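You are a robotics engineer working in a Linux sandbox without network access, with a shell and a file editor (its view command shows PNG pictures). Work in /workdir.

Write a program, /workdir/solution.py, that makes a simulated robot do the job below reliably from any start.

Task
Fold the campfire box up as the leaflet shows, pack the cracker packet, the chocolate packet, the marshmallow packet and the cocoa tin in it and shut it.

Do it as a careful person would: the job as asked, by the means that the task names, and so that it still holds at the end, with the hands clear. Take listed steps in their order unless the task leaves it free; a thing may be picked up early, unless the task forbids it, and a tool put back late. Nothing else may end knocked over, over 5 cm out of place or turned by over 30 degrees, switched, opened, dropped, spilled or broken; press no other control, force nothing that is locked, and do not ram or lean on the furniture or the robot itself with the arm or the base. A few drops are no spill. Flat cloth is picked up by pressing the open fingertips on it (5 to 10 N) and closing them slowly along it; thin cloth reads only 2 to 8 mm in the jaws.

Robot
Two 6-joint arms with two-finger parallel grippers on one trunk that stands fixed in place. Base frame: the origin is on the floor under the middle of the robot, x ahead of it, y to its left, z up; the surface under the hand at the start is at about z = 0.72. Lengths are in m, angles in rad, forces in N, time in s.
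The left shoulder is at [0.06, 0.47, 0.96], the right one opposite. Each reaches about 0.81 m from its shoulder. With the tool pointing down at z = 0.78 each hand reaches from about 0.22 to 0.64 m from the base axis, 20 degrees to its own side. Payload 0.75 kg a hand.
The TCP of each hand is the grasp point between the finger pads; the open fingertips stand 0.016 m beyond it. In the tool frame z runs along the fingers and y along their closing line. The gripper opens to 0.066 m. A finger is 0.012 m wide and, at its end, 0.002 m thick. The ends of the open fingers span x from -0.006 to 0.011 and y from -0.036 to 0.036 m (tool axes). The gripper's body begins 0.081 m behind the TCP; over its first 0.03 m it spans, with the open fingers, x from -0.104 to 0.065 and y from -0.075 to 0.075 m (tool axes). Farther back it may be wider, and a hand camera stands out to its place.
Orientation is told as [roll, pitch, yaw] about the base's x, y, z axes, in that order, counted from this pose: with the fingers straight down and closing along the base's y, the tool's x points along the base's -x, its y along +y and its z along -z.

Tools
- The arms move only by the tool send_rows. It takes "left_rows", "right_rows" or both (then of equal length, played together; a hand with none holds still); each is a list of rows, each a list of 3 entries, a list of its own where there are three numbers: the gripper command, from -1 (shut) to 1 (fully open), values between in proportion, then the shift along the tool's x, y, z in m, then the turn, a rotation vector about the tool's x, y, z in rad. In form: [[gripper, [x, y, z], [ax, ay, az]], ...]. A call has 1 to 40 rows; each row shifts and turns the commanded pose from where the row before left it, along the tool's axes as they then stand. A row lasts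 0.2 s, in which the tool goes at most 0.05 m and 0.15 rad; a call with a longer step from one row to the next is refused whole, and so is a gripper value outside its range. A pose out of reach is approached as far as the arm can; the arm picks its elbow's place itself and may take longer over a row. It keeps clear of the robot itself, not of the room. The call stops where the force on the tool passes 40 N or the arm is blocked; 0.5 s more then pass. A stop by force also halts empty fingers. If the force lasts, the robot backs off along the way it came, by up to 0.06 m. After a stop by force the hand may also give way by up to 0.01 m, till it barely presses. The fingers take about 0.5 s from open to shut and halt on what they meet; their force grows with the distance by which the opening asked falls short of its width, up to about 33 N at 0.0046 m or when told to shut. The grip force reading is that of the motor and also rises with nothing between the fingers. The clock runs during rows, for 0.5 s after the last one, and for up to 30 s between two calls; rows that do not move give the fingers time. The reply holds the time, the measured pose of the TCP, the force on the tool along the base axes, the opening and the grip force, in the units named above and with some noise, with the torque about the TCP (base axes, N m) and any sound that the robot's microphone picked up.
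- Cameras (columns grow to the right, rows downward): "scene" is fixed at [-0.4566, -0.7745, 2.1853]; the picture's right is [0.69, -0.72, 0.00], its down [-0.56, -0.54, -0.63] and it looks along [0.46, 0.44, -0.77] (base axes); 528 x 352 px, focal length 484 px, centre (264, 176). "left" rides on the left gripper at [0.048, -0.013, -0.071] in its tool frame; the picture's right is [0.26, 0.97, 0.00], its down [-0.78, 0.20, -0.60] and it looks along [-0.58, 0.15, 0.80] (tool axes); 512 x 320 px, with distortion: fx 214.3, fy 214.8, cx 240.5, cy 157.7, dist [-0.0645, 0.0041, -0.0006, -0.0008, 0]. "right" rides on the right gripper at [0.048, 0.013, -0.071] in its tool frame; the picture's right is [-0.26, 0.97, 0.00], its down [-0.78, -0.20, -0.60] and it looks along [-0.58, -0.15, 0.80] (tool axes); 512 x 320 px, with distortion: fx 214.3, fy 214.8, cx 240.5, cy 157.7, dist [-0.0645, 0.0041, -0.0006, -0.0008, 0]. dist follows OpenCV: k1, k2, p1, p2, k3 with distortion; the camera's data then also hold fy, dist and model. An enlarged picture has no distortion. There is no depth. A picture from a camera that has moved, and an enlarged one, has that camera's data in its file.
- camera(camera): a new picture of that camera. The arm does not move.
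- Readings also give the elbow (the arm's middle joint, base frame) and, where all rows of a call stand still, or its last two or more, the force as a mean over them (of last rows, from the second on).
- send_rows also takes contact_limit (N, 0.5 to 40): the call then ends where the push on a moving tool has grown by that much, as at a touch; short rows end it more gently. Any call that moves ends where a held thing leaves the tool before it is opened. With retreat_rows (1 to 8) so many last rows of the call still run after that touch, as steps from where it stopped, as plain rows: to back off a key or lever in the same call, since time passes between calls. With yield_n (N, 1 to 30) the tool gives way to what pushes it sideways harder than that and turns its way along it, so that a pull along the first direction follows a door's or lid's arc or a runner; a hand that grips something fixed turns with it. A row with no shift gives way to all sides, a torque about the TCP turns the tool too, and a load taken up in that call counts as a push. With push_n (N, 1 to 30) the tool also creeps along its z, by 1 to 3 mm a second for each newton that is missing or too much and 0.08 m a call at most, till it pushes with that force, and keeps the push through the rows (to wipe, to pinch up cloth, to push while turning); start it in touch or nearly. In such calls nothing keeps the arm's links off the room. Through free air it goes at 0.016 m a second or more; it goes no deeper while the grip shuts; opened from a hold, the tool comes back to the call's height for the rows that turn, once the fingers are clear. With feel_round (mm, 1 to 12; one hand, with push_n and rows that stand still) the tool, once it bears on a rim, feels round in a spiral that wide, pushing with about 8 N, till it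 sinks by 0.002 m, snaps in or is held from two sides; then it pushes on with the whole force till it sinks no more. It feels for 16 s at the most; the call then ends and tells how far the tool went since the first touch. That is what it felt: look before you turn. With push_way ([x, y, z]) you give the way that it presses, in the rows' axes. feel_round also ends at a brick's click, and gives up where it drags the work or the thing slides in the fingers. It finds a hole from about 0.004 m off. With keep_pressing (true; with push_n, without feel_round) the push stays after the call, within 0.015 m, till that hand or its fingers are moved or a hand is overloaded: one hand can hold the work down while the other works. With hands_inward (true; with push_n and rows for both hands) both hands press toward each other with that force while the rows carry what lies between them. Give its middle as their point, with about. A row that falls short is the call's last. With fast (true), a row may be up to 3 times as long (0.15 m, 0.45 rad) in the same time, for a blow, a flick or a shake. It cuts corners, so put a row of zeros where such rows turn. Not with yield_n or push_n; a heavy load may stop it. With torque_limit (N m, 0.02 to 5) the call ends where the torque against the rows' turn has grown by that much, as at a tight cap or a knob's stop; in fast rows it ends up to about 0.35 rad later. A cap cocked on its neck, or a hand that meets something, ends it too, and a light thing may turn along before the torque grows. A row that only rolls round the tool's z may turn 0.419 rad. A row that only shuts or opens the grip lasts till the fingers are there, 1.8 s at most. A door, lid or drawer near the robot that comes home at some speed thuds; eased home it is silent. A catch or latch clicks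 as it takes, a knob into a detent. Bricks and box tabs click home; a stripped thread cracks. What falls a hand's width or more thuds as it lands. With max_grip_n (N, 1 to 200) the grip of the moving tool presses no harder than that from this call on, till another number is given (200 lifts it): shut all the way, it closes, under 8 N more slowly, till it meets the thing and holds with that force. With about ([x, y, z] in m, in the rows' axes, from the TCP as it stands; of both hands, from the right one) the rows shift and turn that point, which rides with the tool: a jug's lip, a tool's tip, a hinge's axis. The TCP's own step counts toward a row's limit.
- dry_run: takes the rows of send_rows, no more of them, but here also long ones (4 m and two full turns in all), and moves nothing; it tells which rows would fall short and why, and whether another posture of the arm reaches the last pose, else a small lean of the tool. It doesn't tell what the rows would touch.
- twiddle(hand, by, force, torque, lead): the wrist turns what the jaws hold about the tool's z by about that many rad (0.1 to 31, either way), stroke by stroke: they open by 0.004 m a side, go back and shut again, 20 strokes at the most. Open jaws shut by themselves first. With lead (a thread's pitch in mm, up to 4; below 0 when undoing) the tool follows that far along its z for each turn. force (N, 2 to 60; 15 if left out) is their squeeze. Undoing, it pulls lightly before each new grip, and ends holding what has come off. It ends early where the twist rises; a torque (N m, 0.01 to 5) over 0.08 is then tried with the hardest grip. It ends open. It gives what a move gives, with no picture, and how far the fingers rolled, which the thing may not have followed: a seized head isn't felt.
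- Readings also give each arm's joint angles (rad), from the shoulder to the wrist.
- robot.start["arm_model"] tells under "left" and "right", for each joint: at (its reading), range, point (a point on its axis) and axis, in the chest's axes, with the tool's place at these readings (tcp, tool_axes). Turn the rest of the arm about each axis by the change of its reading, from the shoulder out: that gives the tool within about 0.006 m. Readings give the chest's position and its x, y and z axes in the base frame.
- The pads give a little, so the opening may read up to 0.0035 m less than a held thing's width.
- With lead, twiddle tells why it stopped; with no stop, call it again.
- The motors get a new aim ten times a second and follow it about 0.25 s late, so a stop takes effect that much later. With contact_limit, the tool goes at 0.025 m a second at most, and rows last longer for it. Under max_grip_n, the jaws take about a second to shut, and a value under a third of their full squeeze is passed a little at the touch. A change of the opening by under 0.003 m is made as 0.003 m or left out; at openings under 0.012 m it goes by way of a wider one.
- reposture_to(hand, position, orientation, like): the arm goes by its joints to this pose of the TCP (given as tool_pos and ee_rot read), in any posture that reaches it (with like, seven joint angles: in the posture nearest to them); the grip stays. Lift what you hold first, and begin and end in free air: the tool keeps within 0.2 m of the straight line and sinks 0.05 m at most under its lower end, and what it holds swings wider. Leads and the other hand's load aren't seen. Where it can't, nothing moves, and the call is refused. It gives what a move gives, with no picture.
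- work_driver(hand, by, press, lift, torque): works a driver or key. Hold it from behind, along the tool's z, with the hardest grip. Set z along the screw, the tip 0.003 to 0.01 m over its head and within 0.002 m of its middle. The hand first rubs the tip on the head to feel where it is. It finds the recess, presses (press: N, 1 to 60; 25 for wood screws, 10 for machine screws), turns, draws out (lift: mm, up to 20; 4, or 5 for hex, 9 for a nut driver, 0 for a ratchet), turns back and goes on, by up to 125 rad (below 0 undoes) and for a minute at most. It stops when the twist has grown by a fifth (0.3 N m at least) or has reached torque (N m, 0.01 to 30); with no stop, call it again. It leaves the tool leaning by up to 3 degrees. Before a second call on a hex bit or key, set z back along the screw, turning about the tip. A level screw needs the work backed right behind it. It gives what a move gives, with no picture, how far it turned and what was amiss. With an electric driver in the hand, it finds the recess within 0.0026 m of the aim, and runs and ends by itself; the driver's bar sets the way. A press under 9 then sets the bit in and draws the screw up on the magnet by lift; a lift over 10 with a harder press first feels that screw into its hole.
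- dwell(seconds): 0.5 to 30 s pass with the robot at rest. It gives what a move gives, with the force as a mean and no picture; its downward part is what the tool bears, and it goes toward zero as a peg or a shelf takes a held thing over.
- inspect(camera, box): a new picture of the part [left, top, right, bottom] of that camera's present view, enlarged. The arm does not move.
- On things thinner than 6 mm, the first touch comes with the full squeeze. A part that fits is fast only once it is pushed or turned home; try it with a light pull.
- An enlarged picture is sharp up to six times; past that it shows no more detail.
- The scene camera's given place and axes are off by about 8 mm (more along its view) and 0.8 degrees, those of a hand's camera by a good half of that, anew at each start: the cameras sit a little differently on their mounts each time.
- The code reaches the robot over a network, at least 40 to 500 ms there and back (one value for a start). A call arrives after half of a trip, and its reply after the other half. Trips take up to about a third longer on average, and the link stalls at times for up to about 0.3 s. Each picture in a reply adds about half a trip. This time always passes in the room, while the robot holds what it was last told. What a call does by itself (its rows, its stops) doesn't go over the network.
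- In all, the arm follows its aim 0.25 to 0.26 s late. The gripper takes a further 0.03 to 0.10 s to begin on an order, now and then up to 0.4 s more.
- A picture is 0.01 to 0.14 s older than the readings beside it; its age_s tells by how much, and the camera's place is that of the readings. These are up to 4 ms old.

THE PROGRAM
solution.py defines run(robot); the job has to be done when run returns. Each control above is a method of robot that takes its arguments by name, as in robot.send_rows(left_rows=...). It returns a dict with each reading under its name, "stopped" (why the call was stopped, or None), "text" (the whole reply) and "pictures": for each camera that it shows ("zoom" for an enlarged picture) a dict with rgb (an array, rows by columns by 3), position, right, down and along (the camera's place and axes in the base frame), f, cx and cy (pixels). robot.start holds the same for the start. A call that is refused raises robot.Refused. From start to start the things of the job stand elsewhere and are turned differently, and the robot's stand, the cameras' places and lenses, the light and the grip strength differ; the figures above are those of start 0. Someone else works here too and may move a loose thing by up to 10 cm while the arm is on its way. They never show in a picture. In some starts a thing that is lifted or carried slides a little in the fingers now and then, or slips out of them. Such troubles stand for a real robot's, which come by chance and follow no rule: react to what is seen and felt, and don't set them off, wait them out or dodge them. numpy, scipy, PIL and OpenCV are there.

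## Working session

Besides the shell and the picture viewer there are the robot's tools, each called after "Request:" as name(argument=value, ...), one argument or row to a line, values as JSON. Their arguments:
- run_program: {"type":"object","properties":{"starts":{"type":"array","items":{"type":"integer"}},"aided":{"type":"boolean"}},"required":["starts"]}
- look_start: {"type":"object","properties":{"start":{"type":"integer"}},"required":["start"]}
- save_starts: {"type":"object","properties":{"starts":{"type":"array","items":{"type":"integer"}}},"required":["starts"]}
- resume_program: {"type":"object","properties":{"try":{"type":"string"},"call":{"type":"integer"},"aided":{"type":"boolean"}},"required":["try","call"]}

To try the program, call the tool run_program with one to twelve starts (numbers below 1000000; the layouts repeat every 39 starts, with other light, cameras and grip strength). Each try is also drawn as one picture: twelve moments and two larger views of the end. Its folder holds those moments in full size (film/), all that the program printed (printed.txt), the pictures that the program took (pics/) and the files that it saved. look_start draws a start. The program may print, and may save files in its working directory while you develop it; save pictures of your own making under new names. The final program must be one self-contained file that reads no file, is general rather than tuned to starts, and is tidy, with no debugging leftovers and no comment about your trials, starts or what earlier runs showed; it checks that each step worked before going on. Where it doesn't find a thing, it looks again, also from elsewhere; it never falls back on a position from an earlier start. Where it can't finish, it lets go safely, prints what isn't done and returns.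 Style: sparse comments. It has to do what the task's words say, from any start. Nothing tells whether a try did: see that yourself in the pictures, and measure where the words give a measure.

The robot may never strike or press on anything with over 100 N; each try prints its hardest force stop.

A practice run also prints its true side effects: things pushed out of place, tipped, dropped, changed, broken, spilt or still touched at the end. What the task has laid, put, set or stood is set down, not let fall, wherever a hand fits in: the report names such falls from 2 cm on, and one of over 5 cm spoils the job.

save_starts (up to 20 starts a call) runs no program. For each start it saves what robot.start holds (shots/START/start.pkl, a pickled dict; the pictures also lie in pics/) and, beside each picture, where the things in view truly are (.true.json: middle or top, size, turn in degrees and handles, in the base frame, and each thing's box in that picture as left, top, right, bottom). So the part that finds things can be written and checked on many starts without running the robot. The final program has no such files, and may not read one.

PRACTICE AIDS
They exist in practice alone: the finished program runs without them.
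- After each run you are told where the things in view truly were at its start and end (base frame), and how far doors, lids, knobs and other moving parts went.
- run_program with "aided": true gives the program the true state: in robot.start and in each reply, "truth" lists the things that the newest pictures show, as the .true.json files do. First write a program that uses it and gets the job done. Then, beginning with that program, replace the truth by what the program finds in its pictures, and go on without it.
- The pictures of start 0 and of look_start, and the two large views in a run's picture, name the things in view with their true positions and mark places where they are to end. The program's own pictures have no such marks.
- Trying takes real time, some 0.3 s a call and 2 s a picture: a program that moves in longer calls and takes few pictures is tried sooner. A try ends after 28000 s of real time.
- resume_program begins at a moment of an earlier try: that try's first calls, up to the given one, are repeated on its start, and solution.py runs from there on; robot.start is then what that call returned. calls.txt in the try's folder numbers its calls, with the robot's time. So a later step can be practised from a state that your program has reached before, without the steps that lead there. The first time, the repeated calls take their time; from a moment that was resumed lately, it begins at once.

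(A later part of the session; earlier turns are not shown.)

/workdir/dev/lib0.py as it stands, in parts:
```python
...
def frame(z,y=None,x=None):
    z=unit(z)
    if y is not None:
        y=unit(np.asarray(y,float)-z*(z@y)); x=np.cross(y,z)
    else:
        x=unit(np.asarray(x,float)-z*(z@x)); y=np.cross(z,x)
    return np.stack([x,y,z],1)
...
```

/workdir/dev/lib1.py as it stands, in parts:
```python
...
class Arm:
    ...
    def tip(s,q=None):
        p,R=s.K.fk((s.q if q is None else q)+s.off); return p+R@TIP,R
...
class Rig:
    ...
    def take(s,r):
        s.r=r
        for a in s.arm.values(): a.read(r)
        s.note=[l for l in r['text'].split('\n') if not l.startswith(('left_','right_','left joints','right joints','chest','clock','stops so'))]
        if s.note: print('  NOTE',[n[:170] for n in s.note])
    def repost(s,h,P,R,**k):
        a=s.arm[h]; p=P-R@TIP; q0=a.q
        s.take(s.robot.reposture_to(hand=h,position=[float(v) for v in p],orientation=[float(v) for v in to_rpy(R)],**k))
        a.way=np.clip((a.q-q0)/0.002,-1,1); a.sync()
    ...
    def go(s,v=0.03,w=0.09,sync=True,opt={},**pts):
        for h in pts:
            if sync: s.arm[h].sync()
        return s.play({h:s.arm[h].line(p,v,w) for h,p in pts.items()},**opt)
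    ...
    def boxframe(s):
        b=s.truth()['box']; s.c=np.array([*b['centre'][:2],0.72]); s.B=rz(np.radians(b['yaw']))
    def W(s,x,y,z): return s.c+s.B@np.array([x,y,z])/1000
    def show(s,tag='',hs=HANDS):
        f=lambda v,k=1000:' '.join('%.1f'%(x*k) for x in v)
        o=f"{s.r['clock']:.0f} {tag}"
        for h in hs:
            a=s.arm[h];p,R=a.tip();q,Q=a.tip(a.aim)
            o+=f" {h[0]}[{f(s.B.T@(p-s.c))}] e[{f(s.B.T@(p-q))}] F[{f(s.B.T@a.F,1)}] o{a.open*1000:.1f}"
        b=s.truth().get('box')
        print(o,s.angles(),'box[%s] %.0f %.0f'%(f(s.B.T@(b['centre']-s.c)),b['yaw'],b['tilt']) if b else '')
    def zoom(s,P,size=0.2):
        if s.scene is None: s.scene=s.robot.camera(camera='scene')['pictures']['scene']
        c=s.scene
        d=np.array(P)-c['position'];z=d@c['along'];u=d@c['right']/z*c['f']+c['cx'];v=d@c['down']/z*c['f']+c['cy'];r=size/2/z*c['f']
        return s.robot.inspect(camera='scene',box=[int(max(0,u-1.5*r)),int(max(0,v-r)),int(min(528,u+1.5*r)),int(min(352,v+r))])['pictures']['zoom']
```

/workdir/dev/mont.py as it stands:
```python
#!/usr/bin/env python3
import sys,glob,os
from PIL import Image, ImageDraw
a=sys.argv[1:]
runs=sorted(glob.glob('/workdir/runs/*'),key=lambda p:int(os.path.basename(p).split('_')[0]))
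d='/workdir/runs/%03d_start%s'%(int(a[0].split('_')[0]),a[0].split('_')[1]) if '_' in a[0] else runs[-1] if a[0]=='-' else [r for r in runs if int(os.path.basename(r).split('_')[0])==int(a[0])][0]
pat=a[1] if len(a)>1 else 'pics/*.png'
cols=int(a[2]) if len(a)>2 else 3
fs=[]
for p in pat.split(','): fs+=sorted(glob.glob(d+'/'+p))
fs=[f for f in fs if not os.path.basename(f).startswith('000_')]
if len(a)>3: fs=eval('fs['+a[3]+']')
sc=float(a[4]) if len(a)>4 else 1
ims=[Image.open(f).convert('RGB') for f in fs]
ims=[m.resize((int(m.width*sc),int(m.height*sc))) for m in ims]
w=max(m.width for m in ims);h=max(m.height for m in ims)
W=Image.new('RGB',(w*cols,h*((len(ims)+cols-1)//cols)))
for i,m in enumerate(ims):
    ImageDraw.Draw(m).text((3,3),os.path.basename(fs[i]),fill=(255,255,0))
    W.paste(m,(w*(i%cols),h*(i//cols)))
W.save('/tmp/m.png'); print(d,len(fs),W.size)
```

Request:
run_program(
  starts=[13],
  aided=true,
)

```text
start 13: the program ran to its end; ended at 84 s after 35 calls; force stops 0; side effects: campfire is still touched; picture: runs/014_start13/film.png
truly, at the start (base frame, m): campfire box middle [0.466, 0.004, 0.721], turned -3.0 degrees; cracker packet middle [0.642, -0.325, 0.734], turned 53.0 degrees; campfire box inside top [0.466, 0.006, 0.723], turned -3.0 degrees; chocolate packet middle [0.383, -0.306, 0.729], turned -78.0 degrees; marshmallow packet middle [0.656, 0.338, 0.734], turned -101.0 degrees; cocoa tin middle [0.354, 0.445, 0.734], turned -46.0 degrees; campfire box left front ear middle [0.344, -0.102, 0.721], turned to -0.0 degrees (shut 90.0, open 0.0); campfire box inner wall middle [0.457, -0.164, 0.721], turned to -0.0 degrees (shut 90.0, open 0.0); campfire box wall top middle [0.459, -0.136, 0.721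], turned to -0.0 degrees (shut 90.0, open 0.0); campfire box front wall middle [0.46, -0.107, 0.721], turned to -0.0 degrees (shut 90.0, open 0.0); campfire box left back ear middle [0.356, 0.122, 0.721], turned to 0.0 degrees (shut 90.0, open 0.0); campfire box left side middle [0.35, 0.01, 0.721], turned to 0.0 degrees (shut 90.0, open 0.0); campfire box left lid wing middle [0.372, 0.231, 0.721], turned to 0.0 degrees (shut 90.0, open 0.0); campfire box right front ear middle [0.577, -0.114, 0.721], turned to -0.0 degrees (shut 90.0, open 0.0); campfire box back wall middle [0.472, 0.116, 0.721], turned to -0.0 degrees (shut 90.0, open 0.0); campfire box lid middle [0.478, 0.222, 0.721], turned to 0.0 degrees (shut 90.0, open 0.0)
truly, at the end (base frame, m): campfire box middle [0.473, 0.011, 0.721], turned -2.0 degrees; cracker packet middle [0.642, -0.325, 0.734], turned 53.0 degrees; campfire box inside top [0.473, 0.013, 0.723], turned -2.0 degrees; chocolate packet middle [0.383, -0.306, 0.729], turned -78.0 degrees; marshmallow packet middle [0.656, 0.338, 0.734], turned -101.0 degrees; cocoa tin middle [0.354, 0.445, 0.734], turned -46.0 degrees; campfire box front wall middle [0.468, -0.1, 0.722], turned to 0.0 degrees (shut 90.0, open 0.0); campfire box left side middle [0.357, 0.016, 0.722], turned to 0.0 degrees (shut 90.0, open 0.0); campfire box wall top middle [0.467, -0.129, 0.722], turned to -0.0 degrees (shut 90.0, open 0.0); campfire box right front ear middle [0.585, -0.106, 0.722], turned to 0.0 degrees (shut 90.0, open 0.0); campfire box inner wall middle [0.466, -0.157, 0.722], turned to -0.0 degrees (shut 90.0, open 0.0); campfire box left back ear middle [0.362, 0.127, 0.722], turned to 0.0 degrees (shut 90.0, open 0.0); campfire box right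 side middle [0.59, 0.006, 0.722], turned to 0.0 degrees (shut 90.0, open 0.0); campfire box left front ear middle [0.352, -0.096, 0.722], turned to 0.0 degrees (shut 90.0, open 0.0); campfire box back wall middle [0.478, 0.123, 0.721], turned to -0.0 degrees (shut 90.0, open 0.0); campfire box right back ear middle [0.594, 0.117, 0.722], turned to 0.0 degrees (shut 90.0, open 0.0)
truly, parts that move: campfire box left front ear turns from 90 (shut) to 0 (open) degrees: -0 at the start, -0 to -0 on the way, 0 at the end; campfire box inner wall turns from 90 (shut) to 0 (open) degrees: -0 at the start, -0 to -0 on the way, -0 at the end; campfire box wall top turns from 90 (shut) to 0 (open) degrees: -0 at the start, -0 to -0 on the way, -0 at the end; campfire box front wall turns from 90 (shut) to 0 (open) degrees: -0 at the start, -0 to -0 on the way, 0 at the end; campfire box left back ear turns from 90 (shut) to 0 (open) degrees: 0 at the start, 0 to 0 on the way, 0 at the end; campfire box left side turns from 90 (shut) to 0 (open) degrees: 0 at the start, 0 to 0 on the way, 0 at the end; campfire box left lid wing turns from 90 (shut) to 0 (open) degrees: 0 at the start, 0 to 0 on the way, 0 at the end; campfire box right front ear turns from 90 (shut) to 0 (open) degrees: -0 at the start, -0 to -0 on the way, 0 at the end
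10 touch r[33.2 -68.2 7.6] e[0.0 0.0 0.0] F[3.1 2.6 -0.4] o0.0  box[1.9 2.1 2.0] -3 0
11 press r[37.3 -64.3 7.2] e[4.1 3.9 -0.4] F[-5.9 -5.6 11.7] o0.0  box[4.7 5.3 2.0] -3 0
  NOTE ["stopped in row 8 (left hand): the force on the tool changed by as much as was asked; the commanded pose now lies on the row's line, as far along as the tool got"]
14 touch l[-158.8 26.9 -1.8] e[0.0 0.0 0.0] F[1.3 -3.7 0.0] o0.0 r[32.9 -69.4 7.2] e[4.4 4.1 -0.4] F[-6.4 -5.7 16.2] o0.0  box[0.9 1.1 1.0] -3 0
15 slide l[-151.6 27.9 1.2] e[0.4 -2.1 5.0] F[-3.6 5.6 -0.2] o0.0  box[0.9 1.1 1.0] -3 0
16 slide l[-142.1 26.4 4.8] e[1.9 -3.6 8.6] F[-4.2 5.6 2.3] o0.0  box[0.9 1.1 1.0] -3 0
17 slide l[-136.1 26.4 4.9] e[1.9 -3.6 8.7] F[-4.2 6.5 2.9] o0.0  box[0.9 1.1 1.0] -3 0
18 slide l[-130.0 26.4 4.8] e[2.0 -3.6 8.6] F[-4.2 5.3 3.0] o0.0  box[0.9 1.1 1.0] -3 0
20 slide l[-124.2 25.7 4.8] e[1.8 -4.3 8.6] F[-3.1 7.2 1.3] o0.0  box[0.9 1.1 1.0] -3 0
21 arc5 l[-124.6 27.3 8.6] e[2.8 -2.7 6.9] F[4.0 -7.8 -6.1] o0.0  box[0.9 1.1 1.0] -3 0
22 arc10 l[-124.6 27.9 12.2] e[2.3 -2.1 7.0] F[3.8 -7.5 -6.0] o0.0  box[0.9 1.1 1.0] -3 0
23 arc15 l[-125.3 28.8 15.0] e[1.0 -1.2 6.4] F[2.3 -3.2 -5.9] o0.0  box[0.9 1.1 1.0] -3 0
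24 arc20 l[-124.9 28.0 17.5] e[0.4 -2.0 5.6] F[-1.0 -0.1 -4.4] o0.0  box[0.9 1.1 1.0] -3 0
25 arc30 l[-120.5 25.8 26.2] e[2.2 -4.2 8.0] F[-0.2 -1.5 -6.0] o0.0  box[0.9 1.1 1.0] -3 0
26 arc45 l[-115.2 26.8 34.3] e[1.8 -3.2 7.8] F[0.6 -0.4 -4.5] o0.0  box[0.9 1.1 1.0] -3 0
27 arc60 l[-107.7 27.3 41.1] e[1.8 -2.7 8.2] F[0.3 -0.6 -5.7] o0.0  box[0.9 1.1 1.0] -3 0
28 arc75 l[-98.0 27.2 46.4] e[2.8 -2.8 9.6] F[-5.1 5.9 1.6] o0.0  box[0.9 1.1 1.0] -3 0
29 arc90 l[-89.4 27.3 47.7] e[2.1 -2.7 9.5] F[-5.2 5.8 1.5] o0.0  box[0.9 1.1 1.0] -3 0
33 rel l[-149.9 31.2 37.5] e[0.1 1.2 -2.5] F[5.0 -7.7 -4.0] o0.0  box[0.9 1.1 1.0] -3 0
36 push l[-69.8 28.2 30.2] e[0.2 -1.8 2.0] F[-4.7 7.4 3.2] o0.0  box[0.9 1.1 1.0] -3 0
39 rel l[-150.4 32.1 34.2] e[-0.4 2.1 -0.8] F[5.5 -7.6 -4.4] o0.0  box[0.9 1.1 1.0] -3 0
42 push l[-54.3 28.4 24.8] e[0.7 -1.6 1.6] F[-5.2 7.9 2.3] o0.0  box[0.9 2.0 1.0] -3 0
46 rel l[-150.5 31.3 33.5] e[-0.5 1.3 -1.5] F[4.1 -8.3 -4.6] o0.0  box[1.9 2.1 1.0] -3 0
50 push l[-43.8 28.5 14.3] e[1.2 -1.5 1.1] F[-6.0 7.7 2.7] o0.0  box[1.9 2.1 1.0] -3 0
54 rel l[-149.9 29.8 33.4] e[0.1 -0.2 -1.6] F[4.2 -8.6 -4.2] o0.0  box[1.9 2.1 1.0] -2 0
84 dw l[-150.7 29.2 37.1] e[-0.7 -0.8 2.1] F[2.7 -5.2 -3.2] o0.0 r[34.7 -67.6 7.5] e[6.3 5.9 -0.1] F[-5.0 -4.8 16.2] o0.0  box[1.9 2.1 1.0] -2 0
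```

```bash
cd /workdir; d=$(ls -d runs/* | tail -1); head -8 $d/printed.txt | cut -c1-220; dev/mont.py - 'pics/*.png' 3
```

```text
8 above l[-159.7 29.3 27.6] e[0.3 -0.7 2.6] F[1.6 -0.7 3.2] o0.0 r[28.4 -71.2 23.6] e[-1.6 -1.2 -1.4] F[-7.2 -6.0 2.9] o0.0  box[0.0 0.0 1.0] -3 0
[ 1.17663836  0.69329423  1.61336669 -0.46053802  0.73908045  3.02614134] [ 0.68382649  0.88794115  1.23082279  0.27032541  0.74957347 -1.02477362]
  NOTE ["stopped in row 6 (right hand): the force on the tool changed by as much as was asked; the commanded pose now lies on the row's line, as far along as the tool got"]
10 touch r[33.2 -68.2 7.6] e[0.0 0.0 0.0] F[3.1 2.6 -0.4] o0.0  box[1.9 2.1 2.0] -3 0
11 press r[37.3 -64.3 7.2] e[4.1 3.9 -0.4] F[-5.9 -5.6 11.7] o0.0  box[4.7 5.3 2.0] -3 0
  NOTE ["stopped in row 8 (left hand): the force on the tool changed by as much as was asked; the commanded pose now lies on the row's line, as far along as the tool got"]
14 touch l[-158.8 26.9 -1.8] e[0.0 0.0 0.0] F[1.3 -3.7 0.0] o0.0 r[32.9 -69.4 7.2] e[4.4 4.1 -0.4] F[-6.4 -5.7 16.2] o0.0  box[0.9 1.1 1.0] -3 0
15 slide l[-151.6 27.9 1.2] e[0.4 -2.1 5.0] F[-3.6 5.6 -0.2] o0.0  box[0.9 1.1 1.0] -3 0
/workdir/runs/014_start13 6 (1584, 704)
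```

View /tmp/m.png

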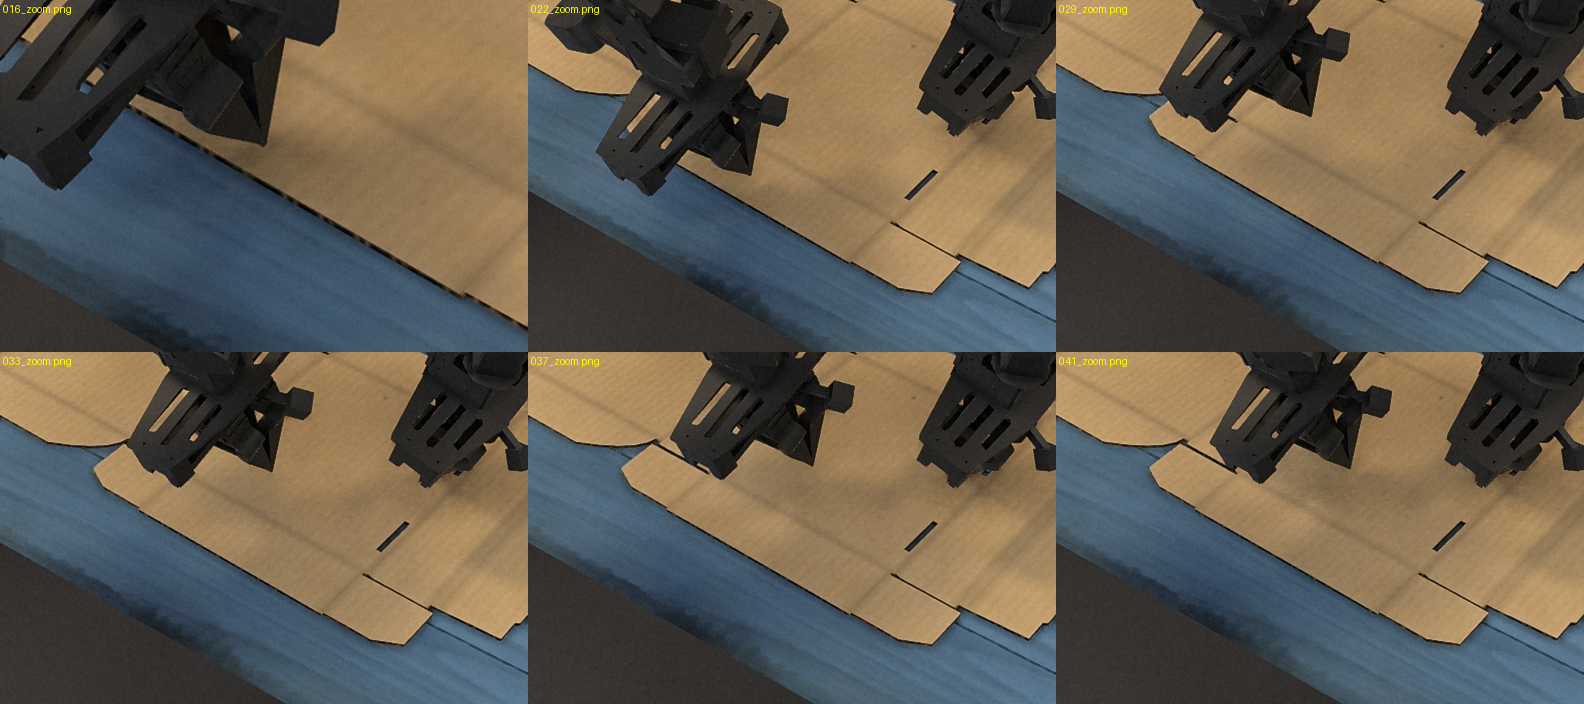

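```bash
cd /workdir; ls; ls dev; ls runs
```

```text
dev
pics
runs
shots
solution.py
start0
__pycache__
lib0.py
lib1.py
mont.py
pics.py
plot.py
003_start10
004_start11
005_start9
006_start9
007_start13
008_start2
009_start2
010_start13
011_start13
011_start2
012_start13
013_start13
014_start13
```

```bash
cd /workdir; cat dev/lib0.py; cat dev/lib1.py; cat solution.py
```

```text
import numpy as np
from scipy.spatial.transform import Rotation as Rot
R0=np.diag([-1.,1,-1])
HANDS=('left','right')
def rv(v): return Rot.from_rotvec(v).as_matrix()
def lg(R): return Rot.from_matrix(R).as_rotvec()
def rz(a): return rv([0,0,a])
def from_rpy(e): return Rot.from_euler('xyz',e).as_matrix()@R0
def to_rpy(R): return Rot.from_matrix(R@R0).as_euler('xyz')
def unit(v): v=np.asarray(v,float); return v/np.linalg.norm(v)
def frame(z,y=None,x=None):
    z=unit(z)
    if y is not None:
        y=unit(np.asarray(y,float)-z*(z@y)); x=np.cross(y,z)
    else:
        x=unit(np.asarray(x,float)-z*(z@x)); y=np.cross(z,x)
    return np.stack([x,y,z],1)
TIP=np.array([0.0,0,0.016])
class Rig:
    def __init__(s,robot):
        s.robot=robot; s.r=robot.start
        s.cmd={h:s.pose(h) for h in HANDS}
        s.grip={h:1. for h in HANDS}; s.log=[]
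    def rec(s,tag='',pic=None):
        s.log.append(dict(tag=tag,cmd=dict(s.cmd),r={k:v for k,v in s.r.items() if k!='pictures'},pic=pic))
    def save(s):
        import pickle; pickle.dump(dict(start=s.robot.start,log=s.log),open('log.pkl','wb'))
    def pose(s,h): return np.array(s.r[h+'_tool_pos']),from_rpy(s.r[h+'_ee_rot'])
    def force(s,h): return np.array(s.r[h+'_ft_force'])
    def repost(s,h,p,R,**k):
        s.r=s.robot.reposture_to(hand=h,position=[float(v) for v in p],orientation=[float(v) for v in to_rpy(R)],**k)
        s.cmd[h]=(np.array(p,float),R)
    def play(s,paths,**opt):
        n=max(len(v) for v in paths.values())
        for i in range(0,n,40):
            kw={};tr={}
            for h,w in paths.items():
                w=(w+[w[-1]]*n)[i:min(n,i+40)]
                p,R=s.cmd[h];rows=[];tr[h]=[(p,R,s.grip[h])]+w
                for q,Q,g in w:
                    rows.append([float(g),(R.T@(q-p)).tolist(),lg(R.T@Q).tolist()]);p,R=q,Q
                kw[h+'_rows']=rows; s.cmd[h]=(p,R); s.grip[h]=w[-1][2]
            s.r=s.robot.send_rows(**kw,**opt)
            short=[l for l in s.r['text'].split('\n') if 'out of reach' in l]
            if short:
                print('SHORT',short)
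                for h in paths: s.cmd[h]=s.pose(h)
                return False
            snd=[l for l in s.r['text'].split('\n') if not l.startswith(('left','right','chest','clock','stop'))]
            if snd: print('NOTE',snd)
            if s.r['stopped']:
                print('STOP',s.r['stopped'])
                import re
                m=re.search(r'row (\d+)',s.r['stopped'])
                for h in paths:
                    k=int(m.group(1)) if m else len(tr[h])-1
                    a,b=tr[h][k-1],tr[h][k]; d=b[0]-a[0]; p=s.pose(h)[0]
                    t=(p-a[0])@d/(d@d) if d@d>1e-12 else 1
                    s.cmd[h]=(a[0]+t*d,a[1]@rv(np.clip(t,0,1)*lg(a[1].T@b[1])))
                return False
        return True
    def line(s,h,pts,v=0.03,w=0.12,start=None):
        p,R=start or s.cmd[h]; g=s.grip[h]; out=[]
        for t in pts:
            q=np.array(t[0],float) if t[0] is not None else p; Q=t[1] if len(t)>1 and t[1] is not None else R
            if len(t)>2: g=t[2]
            a=lg(R.T@Q); n=int(max(1,np.ceil(np.linalg.norm(q-p)/v),np.ceil(np.linalg.norm(a)/w)))
            out+=[(p+(q-p)*k/n,R@rv(a*k/n),g) for k in range(1,n+1)]; p,R=q,Q
        return out
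    def go(s,v=0.03,w=0.12,opt={},**pts):
        return s.play({h:s.line(h,p,v,w) for h,p in pts.items()},**opt)
    def angles(s):
        return ' '.join(sorted(f"{''.join(w[0] for w in t['name'].split()[2:])}={t['now']:.0f}" for t in s.r.get('truth',[]) if abs(t.get('now',0))>0.5))
    def truth(s): return {t['name'].replace('campfire ',''):t for t in s.r.get('truth',[])}
    def show(s,tag='',hs=HANDS):
        f=lambda v,k=1000:np.round(np.array(v)*k,1).tolist()
        o=f"{s.r['clock']:.0f} {tag}"
        for h in hs:
            p,R=s.pose(h);q,Q=s.cmd[h]
            o+=f" {h[0]} tip{f(p+R@TIP)} e{f(p-q)} er{f(lg(R@Q.T),57.3)} F{s.r[h+'_ft_force']} o{s.r[h+'_opening']*1000:.1f}"
        b=s.truth().get('box')
        print(o,s.angles(),(b['centre'],b['yaw'],b['tilt']) if b else '')
    def zoom(s,P,size=0.2,cam='scene'):
        c=s.robot.start['pictures']['scene'] if 'scene' in s.robot.start.get('pictures',{}) else s.scene
        d=np.array(P)-c['position'];z=d@c['along'];u=d@c['right']/z*c['f']+c['cx'];v=d@c['down']/z*c['f']+c['cy'];r=size/2/z*c['f']
        return s.robot.inspect(camera='scene',box=[int(max(0,u-1.5*r)),int(max(0,v-r)),int(min(528,u+1.5*r)),int(min(352,v+r))])['pictures']['zoom']

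class Kin:
    def __init__(s,model,chest):
        k=[0,1,3,4,5,6]
        s.at=np.array(model['at'])[k]; s.range=np.array(model['range'])[k]
        s.pt=np.array(model['point'])[k]+chest; s.ax=np.array([unit(model['axis'][i]) for i in k])
        s.tcp=np.array(model['tcp'])+chest
        u,_,vt=np.linalg.svd(np.array(model['tool_axes']).T); s.R=u@vt
    def chain(s,q):
        R=np.eye(3);t=np.zeros(3);P=[];A=[]
        for i in range(6):
            p=R@s.pt[i]+t;a=R@s.ax[i];P.append(p);A.append(a)
            M=rv(a*(q[i]-s.at[i]));R=M@R;t=M@(t-p)+p
        return R@s.tcp+t,R@s.R,np.array(P),np.array(A)
    def fk(s,q): return s.chain(q)[:2]
    def jac(s,q):
        p,R,P,A=s.chain(q); return np.vstack([np.cross(A,p-P).T,A.T])
    def ik(s,p,R,q):
        q=np.array(q,float)
        for _ in range(60):
            a,Q,P,A=s.chain(q); e=np.r_[p-a,lg(R@Q.T)*0.2]
            if np.linalg.norm(e)<1e-5: break
            J=np.vstack([np.cross(A,a-P).T,A.T*0.2])
            d=J.T@np.linalg.solve(J@J.T+1e-5*np.eye(6),e)
            q=q+d*min(1,0.4/np.abs(d).max())
        return q,np.linalg.norm(e)
def joints(r,h): return np.array(r[h+'_joint angles'])[[0,1,3,4,5,6]]
import numpy as np,re
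from lib0 import rv,lg,rz,from_rpy,to_rpy,unit,frame,R0,HANDS,Kin,joints
TIP=np.array([0.0,0,0.016])
class Arm:
    def __init__(s,name,start):
        s.name=name; s.K=Kin(start['arm_model'][name],np.array(start['chest position']))
        s.known=False; s.way=np.zeros(6); s.grip=1.; s.off=np.zeros(6); s.read(start); s.sync()
    def read(s,r):
        h=s.name
        s.q=s.K.ik(np.array(r[h+'_tool_pos']),from_rpy(r[h+'_ee_rot']),joints(r,h))[0]
        s.F=np.array(r.get(h+'_mean force',r[h+'_ft_force'])); s.open=r[h+'_opening']
    def lead(s,q,way):
        p,R,P,A=s.K.chain(q); G=-np.cross(A,p-0.12*R[:,2]-P)[:,2]
        return 1e-3*(G*[0,-38,-37,-30,-65,0]+way*(np.abs(G)*[0,29,27,0,0,0]+[2.5,0,0,3,3,3]))
    def sync(s):
        s.aim=s.q.copy()
        if not s.known: s.cmd=s.K.fk(s.q+s.lead(s.q,s.way))
    def tip(s,q=None):
        p,R=s.K.fk((s.q if q is None else q)+s.off); return p+R@TIP,R
    def solve(s,P,R,q): 
        t,e=s.K.ik(P-R@TIP,R,q+s.off)
        if e>2e-3: print('IK miss',s.name,P.round(3),round(e,4))
        return t-s.off
    def line(s,pts,v=0.03,w=0.09):
        p,R=s.tip(s.aim); g=s.grip; out=[]
        for t in pts:
            q=np.array(t[0],float) if t[0] is not None else p; Q=t[1] if len(t)>1 and t[1] is not None else R
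            if len(t)>2: g=t[2]
            a=lg(R.T@Q); n=int(max(1,np.ceil(np.linalg.norm(q-p)/v),np.ceil(np.linalg.norm(a)/w)))
            out+=[(p+(q-p)*k/n,R@rv(a*k/n),g) for k in range(1,n+1)]; p,R=q,Q
        return out
    def rows(s,path):
        out=[];s.trace=[(s.aim,s.way,s.cmd)]
        for P,R,g in path:
            q=s.solve(P,R,s.aim); s.way=np.clip(s.way+(q-s.aim)/0.002,-1,1); s.aim=q
            p1,R1=s.K.fk(q+s.lead(q,s.way)); p0,Q0=s.cmd
            out.append([float(g),(Q0.T@(p1-p0)).tolist(),lg(Q0.T@R1).tolist()]); s.cmd=(p1,R1); s.grip=g
            s.trace.append((s.aim,s.way,s.cmd))
        return out
class Rig:
    def __init__(s,robot):
        s.robot=robot; s.r=robot.start; s.log=[]
        import pickle,os
        st=robot.start
        if 'arm_model' not in st: st=dict(st,arm_model=pickle.load(open('/workdir/shots/0/start.pkl','rb'))['arm_model'])
        s.arm={h:Arm(h,st) for h in HANDS}; s.scene=robot.start.get('pictures',{}).get('scene')
    def take(s,r):
        s.r=r
        for a in s.arm.values(): a.read(r)
        s.note=[l for l in r['text'].split('\n') if not l.startswith(('left_','right_','left joints','right joints','chest','clock','stops so'))]
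        if s.note: print('  NOTE',[n[:170] for n in s.note])
    def repost(s,h,P,R,**k):
        a=s.arm[h]; p=P-R@TIP; q0=a.q
        s.take(s.robot.reposture_to(hand=h,position=[float(v) for v in p],orientation=[float(v) for v in to_rpy(R)],**k))
        a.way=np.clip((a.q-q0)/0.002,-1,1); a.sync()
    def play(s,paths,**opt):
        n=max(len(v) for v in paths.values())
        for i in range(0,n,40):
            kw={h+'_rows':s.arm[h].rows((w+[w[-1]]*n)[i:min(n,i+40)]) for h,w in paths.items()}
            s.take(s.robot.send_rows(**kw,**opt))
            t=s.r['text']
            if s.r['stopped'] or 'out of reach' in t:
                m=re.search(r'row (\d+)',s.r['stopped'] or t)
                for h in paths:
                    a=s.arm[h]
                    k=min(int(m.group(1)) if m else 99,len(a.trace)-1); a.way=a.trace[k][1]
                    p,R=a.K.fk(a.q); (p0,Q0),(p1,Q1)=a.trace[k-1][2],a.trace[k][2]; d=p1-p0
                    if "row's line" in t and d@d>1e-10:
                        u=(p-p0)@d/(d@d); a.cmd=(p0+u*d,Q0@rv(np.clip(u,0,1)*lg(Q0.T@Q1))); a.known=True
                    elif 'measured one' in t: a.cmd=(p,R); a.known=True
                    a.sync()
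                return False
            for h in paths: s.arm[h].known=False
        return True
    def go(s,v=0.03,w=0.09,sync=True,opt={},**pts):
        for h in pts:
            if sync: s.arm[h].sync()
        return s.play({h:s.arm[h].line(p,v,w) for h,p in pts.items()},**opt)
    def down(s,h): return (s.arm[h].cmd[1].T@[0,0,-1.]).tolist()
    def angles(s):
        return ' '.join(sorted(f"{''.join(w[0] for w in t['name'].split()[2:])}={t['now']:.0f}" for t in s.r.get('truth',[]) if abs(t.get('now',0))>0.5))
    def truth(s): return {t['name'].replace('campfire ',''):t for t in s.r.get('truth',[])}
    def boxframe(s):
        b=s.truth()['box']; s.c=np.array([*b['centre'][:2],0.72]); s.B=rz(np.radians(b['yaw']))
    def W(s,x,y,z): return s.c+s.B@np.array([x,y,z])/1000
    def show(s,tag='',hs=HANDS):
        f=lambda v,k=1000:' '.join('%.1f'%(x*k) for x in v)
        o=f"{s.r['clock']:.0f} {tag}"
        for h in hs:
            a=s.arm[h];p,R=a.tip();q,Q=a.tip(a.aim)
            o+=f" {h[0]}[{f(s.B.T@(p-s.c))}] e[{f(s.B.T@(p-q))}] F[{f(s.B.T@a.F,1)}] o{a.open*1000:.1f}"
        b=s.truth().get('box')
        print(o,s.angles(),'box[%s] %.0f %.0f'%(f(s.B.T@(b['centre']-s.c)),b['yaw'],b['tilt']) if b else '')
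    def zoom(s,P,size=0.2):
        if s.scene is None: s.scene=s.robot.camera(camera='scene')['pictures']['scene']
        c=s.scene
        d=np.array(P)-c['position'];z=d@c['along'];u=d@c['right']/z*c['f']+c['cx'];v=d@c['down']/z*c['f']+c['cy'];r=size/2/z*c['f']
        return s.robot.inspect(camera='scene',box=[int(max(0,u-1.5*r)),int(max(0,v-r)),int(min(528,u+1.5*r)),int(min(352,v+r))])['pictures']['zoom']
import sys; sys.path.insert(0,'/workdir/dev')
from lib1 import *
def run(robot):
    g=Rig(robot); g.boxframe(); W=g.W; B=g.B; L=g.arm['left']; Z=[0,0,0]
    Rh=B@frame([0.1,0.35,-1],x=[0,-1,0])
    Rs=B@frame([0.35,0,-1],x=[0,-1,0])
    g.go(left=[(None,None,-1)]*3,right=[(None,None,-1)]*3)
    g.repost('left',W(-160,30,120),Rs);g.repost('right',W(30,-70,100),Rh)
    g.go(right=[(W(30,-70,25),Rh)],left=[(W(-160,30,25),Rs)],v=0.02); g.show('above'); print(L.q,g.arm['right'].q)
    g.go(right=[(W(30,-70,-10),Rh)],v=0.005,opt=dict(contact_limit=4)); g.show('touch',['right'])
    g.take(robot.send_rows(right_rows=[[-1,Z,Z]]*5,push_n=15,push_way=g.down('right'),keep_pressing=True)); g.show('press',['right'])
    g.boxframe()
    g.go(left=[(W(-160,30,-10),Rs)],v=0.005,opt=dict(contact_limit=4)); g.show('touch')
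    z0=(L.tip()[0][2]-0.72)*1000
    for x in (-152,-144,-138,-132,-126):
        g.go(left=[(W(x,30,z0-2),Rs)],v=0.004,sync=False); g.show('slide',['left'])
    g.zoom(W(-130,10,10),0.12)
    for a in (5,10,15,20,30,45,60,75,90):
        r=np.radians(a)
        g.go(left=[(W(-91.5-36*np.cos(r),30,z0+40*np.sin(r)),Rs)],v=0.005,sync=False); g.show(f'arc{a}',['left'])
        if a in(20,90): g.zoom(W(-100,0,20),0.25)
    g.go(left=[(W(-150,30,40),Rs)],v=0.005); g.show('rel',['left'])
    for x,z in ((-70,35),(-55,30),(-45,20)):
        g.go(left=[(W(-130,30,z0+25),Rs),(W(x,30,z0+z-5),Rs)],v=0.008); g.show('push',['left'])
        g.zoom(W(-100,0,20),0.25)
        g.go(left=[(W(-100,30,40),Rs),(W(-150,30,35),Rs)],v=0.008); g.show('rel',['left'])
    g.take(robot.dwell(seconds=30)); g.show('dw')
```

View /workdir/start0/pics/000_scene.png

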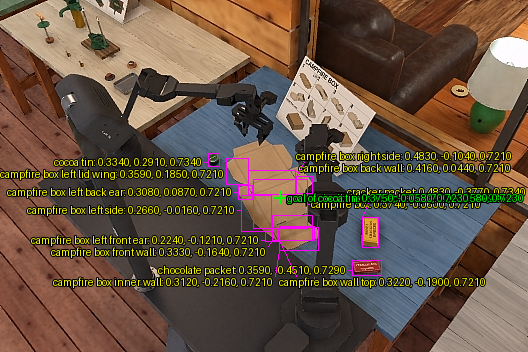

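```bash
cd /workdir; cat runs/014_start13/printed.txt; ls runs/014_start13 runs/014_start13/*/; ls pics | head -20; ls shots/13 shots/13/*
```

```text
8 above l[-159.7 29.3 27.6] e[0.3 -0.7 2.6] F[1.6 -0.7 3.2] o0.0 r[28.4 -71.2 23.6] e[-1.6 -1.2 -1.4] F[-7.2 -6.0 2.9] o0.0  box[0.0 0.0 1.0] -3 0
[ 1.17663836  0.69329423  1.61336669 -0.46053802  0.73908045  3.02614134] [ 0.68382649  0.88794115  1.23082279  0.27032541  0.74957347 -1.02477362]
  NOTE ["stopped in row 6 (right hand): the force on the tool changed by as much as was asked; the commanded pose now lies on the row's line, as far along as the tool got"]
10 touch r[33.2 -68.2 7.6] e[0.0 0.0 0.0] F[3.1 2.6 -0.4] o0.0  box[1.9 2.1 2.0] -3 0
11 press r[37.3 -64.3 7.2] e[4.1 3.9 -0.4] F[-5.9 -5.6 11.7] o0.0  box[4.7 5.3 2.0] -3 0
  NOTE ["stopped in row 8 (left hand): the force on the tool changed by as much as was asked; the commanded pose now lies on the row's line, as far along as the tool got"]
14 touch l[-158.8 26.9 -1.8] e[0.0 0.0 0.0] F[1.3 -3.7 0.0] o0.0 r[32.9 -69.4 7.2] e[4.4 4.1 -0.4] F[-6.4 -5.7 16.2] o0.0  box[0.9 1.1 1.0] -3 0
15 slide l[-151.6 27.9 1.2] e[0.4 -2.1 5.0] F[-3.6 5.6 -0.2] o0.0  box[0.9 1.1 1.0] -3 0
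16 slide l[-142.1 26.4 4.8] e[1.9 -3.6 8.6] F[-4.2 5.6 2.3] o0.0  box[0.9 1.1 1.0] -3 0
17 slide l[-136.1 26.4 4.9] e[1.9 -3.6 8.7] F[-4.2 6.5 2.9] o0.0  box[0.9 1.1 1.0] -3 0
18 slide l[-130.0 26.4 4.8] e[2.0 -3.6 8.6] F[-4.2 5.3 3.0] o0.0  box[0.9 1.1 1.0] -3 0
20 slide l[-124.2 25.7 4.8] e[1.8 -4.3 8.6] F[-3.1 7.2 1.3] o0.0  box[0.9 1.1 1.0] -3 0
21 arc5 l[-124.6 27.3 8.6] e[2.8 -2.7 6.9] F[4.0 -7.8 -6.1] o0.0  box[0.9 1.1 1.0] -3 0
22 arc10 l[-124.6 27.9 12.2] e[2.3 -2.1 7.0] F[3.8 -7.5 -6.0] o0.0  box[0.9 1.1 1.0] -3 0
23 arc15 l[-125.3 28.8 15.0] e[1.0 -1.2 6.4] F[2.3 -3.2 -5.9] o0.0  box[0.9 1.1 1.0] -3 0
24 arc20 l[-124.9 28.0 17.5] e[0.4 -2.0 5.6] F[-1.0 -0.1 -4.4] o0.0  box[0.9 1.1 1.0] -3 0
25 arc30 l[-120.5 25.8 26.2] e[2.2 -4.2 8.0] F[-0.2 -1.5 -6.0] o0.0  box[0.9 1.1 1.0] -3 0
26 arc45 l[-115.2 26.8 34.3] e[1.8 -3.2 7.8] F[0.6 -0.4 -4.5] o0.0  box[0.9 1.1 1.0] -3 0
27 arc60 l[-107.7 27.3 41.1] e[1.8 -2.7 8.2] F[0.3 -0.6 -5.7] o0.0  box[0.9 1.1 1.0] -3 0
28 arc75 l[-98.0 27.2 46.4] e[2.8 -2.8 9.6] F[-5.1 5.9 1.6] o0.0  box[0.9 1.1 1.0] -3 0
29 arc90 l[-89.4 27.3 47.7] e[2.1 -2.7 9.5] F[-5.2 5.8 1.5] o0.0  box[0.9 1.1 1.0] -3 0
33 rel l[-149.9 31.2 37.5] e[0.1 1.2 -2.5] F[5.0 -7.7 -4.0] o0.0  box[0.9 1.1 1.0] -3 0
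36 push l[-69.8 28.2 30.2] e[0.2 -1.8 2.0] F[-4.7 7.4 3.2] o0.0  box[0.9 1.1 1.0] -3 0
39 rel l[-150.4 32.1 34.2] e[-0.4 2.1 -0.8] F[5.5 -7.6 -4.4] o0.0  box[0.9 1.1 1.0] -3 0
42 push l[-54.3 28.4 24.8] e[0.7 -1.6 1.6] F[-5.2 7.9 2.3] o0.0  box[0.9 2.0 1.0] -3 0
46 rel l[-150.5 31.3 33.5] e[-0.5 1.3 -1.5] F[4.1 -8.3 -4.6] o0.0  box[1.9 2.1 1.0] -3 0
50 push l[-43.8 28.5 14.3] e[1.2 -1.5 1.1] F[-6.0 7.7 2.7] o0.0  box[1.9 2.1 1.0] -3 0
54 rel l[-149.9 29.8 33.4] e[0.1 -0.2 -1.6] F[4.2 -8.6 -4.2] o0.0  box[1.9 2.1 1.0] -2 0
84 dw l[-150.7 29.2 37.1] e[-0.7 -0.8 2.1] F[2.7 -5.2 -3.2] o0.0 r[34.7 -67.6 7.5] e[6.3 5.9 -0.1] F[-5.0 -4.8 16.2] o0.0  box[1.9 2.1 1.0] -2 0
runs/014_start13:
calls.txt
film
film.png
pics
printed.txt
solution.py

runs/014_start13/film/:
00_0s.png
01_6s.png
02_11s.png
03_16s.png
04_22s.png
05_27s.png
06_33s.png
07_39s.png
08_46s.png
09_54s.png
10_84s.png
11_84s.png

runs/014_start13/pics/:
000_left.json
000_left.png
000_right.json
000_right.png
000_scene.json
000_scene.png
016_zoom.json
016_zoom.png
022_zoom.json
022_zoom.png
029_zoom.json
029_zoom.png
033_zoom.json
033_zoom.png
037_zoom.json
037_zoom.png
041_zoom.json
041_zoom.png
shots/13/start.pkl

shots/13:
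pics
start.pkl

shots/13/pics:
000_left.json
000_left.png
000_left.true.json
000_right.json
000_right.png
000_right.true.json
000_scene.json
000_scene.png
000_scene.true.json
```

```bash
cd /workdir
cat > solution.py <<'E'
import sys; sys.path.insert(0,'/workdir/dev')
from lib1 import *
def run(robot):
    g=Rig(robot); g.boxframe(); W=g.W; B=g.B; L=g.arm['left']; Z=[0,0,0]
    Rh=B@frame([0.1,0.35,-1],x=[0,-1,0])
    Rs=B@frame([0.35,0,-1],x=[0,-1,0])
    g.go(left=[(None,None,-1)]*3,right=[(None,None,-1)]*3)
    g.repost('left',W(-160,30,120),Rs);g.repost('right',W(30,-70,100),Rh)
    g.go(right=[(W(30,-70,25),Rh)],left=[(W(-160,30,25),Rs)],v=0.02); g.show('above')
    for z in (15,10,5,0,-3):
        g.go(right=[(W(30,-70,z),Rh)],v=0.005,sync=z==15); g.show(f'down{z}',['right'])
    g.boxframe()
    for z in (10,5,0,-3,-5):
        g.go(left=[(W(-160,30,z),Rs)],v=0.005,sync=z==10); g.show(f'down{z}',['left'])
    z0=(L.tip()[0][2]-0.72)*1000
    for x in (-152,-146,-142,-138,-134,-130):
        g.go(left=[(W(x,30,z0-3),Rs)],v=0.004,sync=False); g.show('slide',['left'])
    g.zoom(W(-130,10,10),0.12)
    for a in (5,10,15,20,30,45,60,75,90):
        r=np.radians(a)
        g.go(left=[(W(-91.5-38*np.cos(r),30,z0-2+40*np.sin(r)),Rs)],v=0.005,sync=False); g.show(f'arc{a}',['left'])
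        if a in(20,90): g.zoom(W(-100,0,20),0.25)
    g.go(left=[(W(-150,30,40),Rs)],v=0.005); g.show('rel',['left'])
    for x,z in ((-70,35),(-55,30),(-45,20)):
        g.go(left=[(W(-130,30,z0+25),Rs),(W(x,30,z0+z-5),Rs)],v=0.008); g.show('push',['left'])
        g.zoom(W(-100,0,20),0.25)
        g.go(left=[(W(-100,30,40),Rs),(W(-150,30,35),Rs)],v=0.008); g.show('rel',['left'])
    g.take(robot.dwell(seconds=30)); g.show('dw')
E
```

```text
(no output)
```

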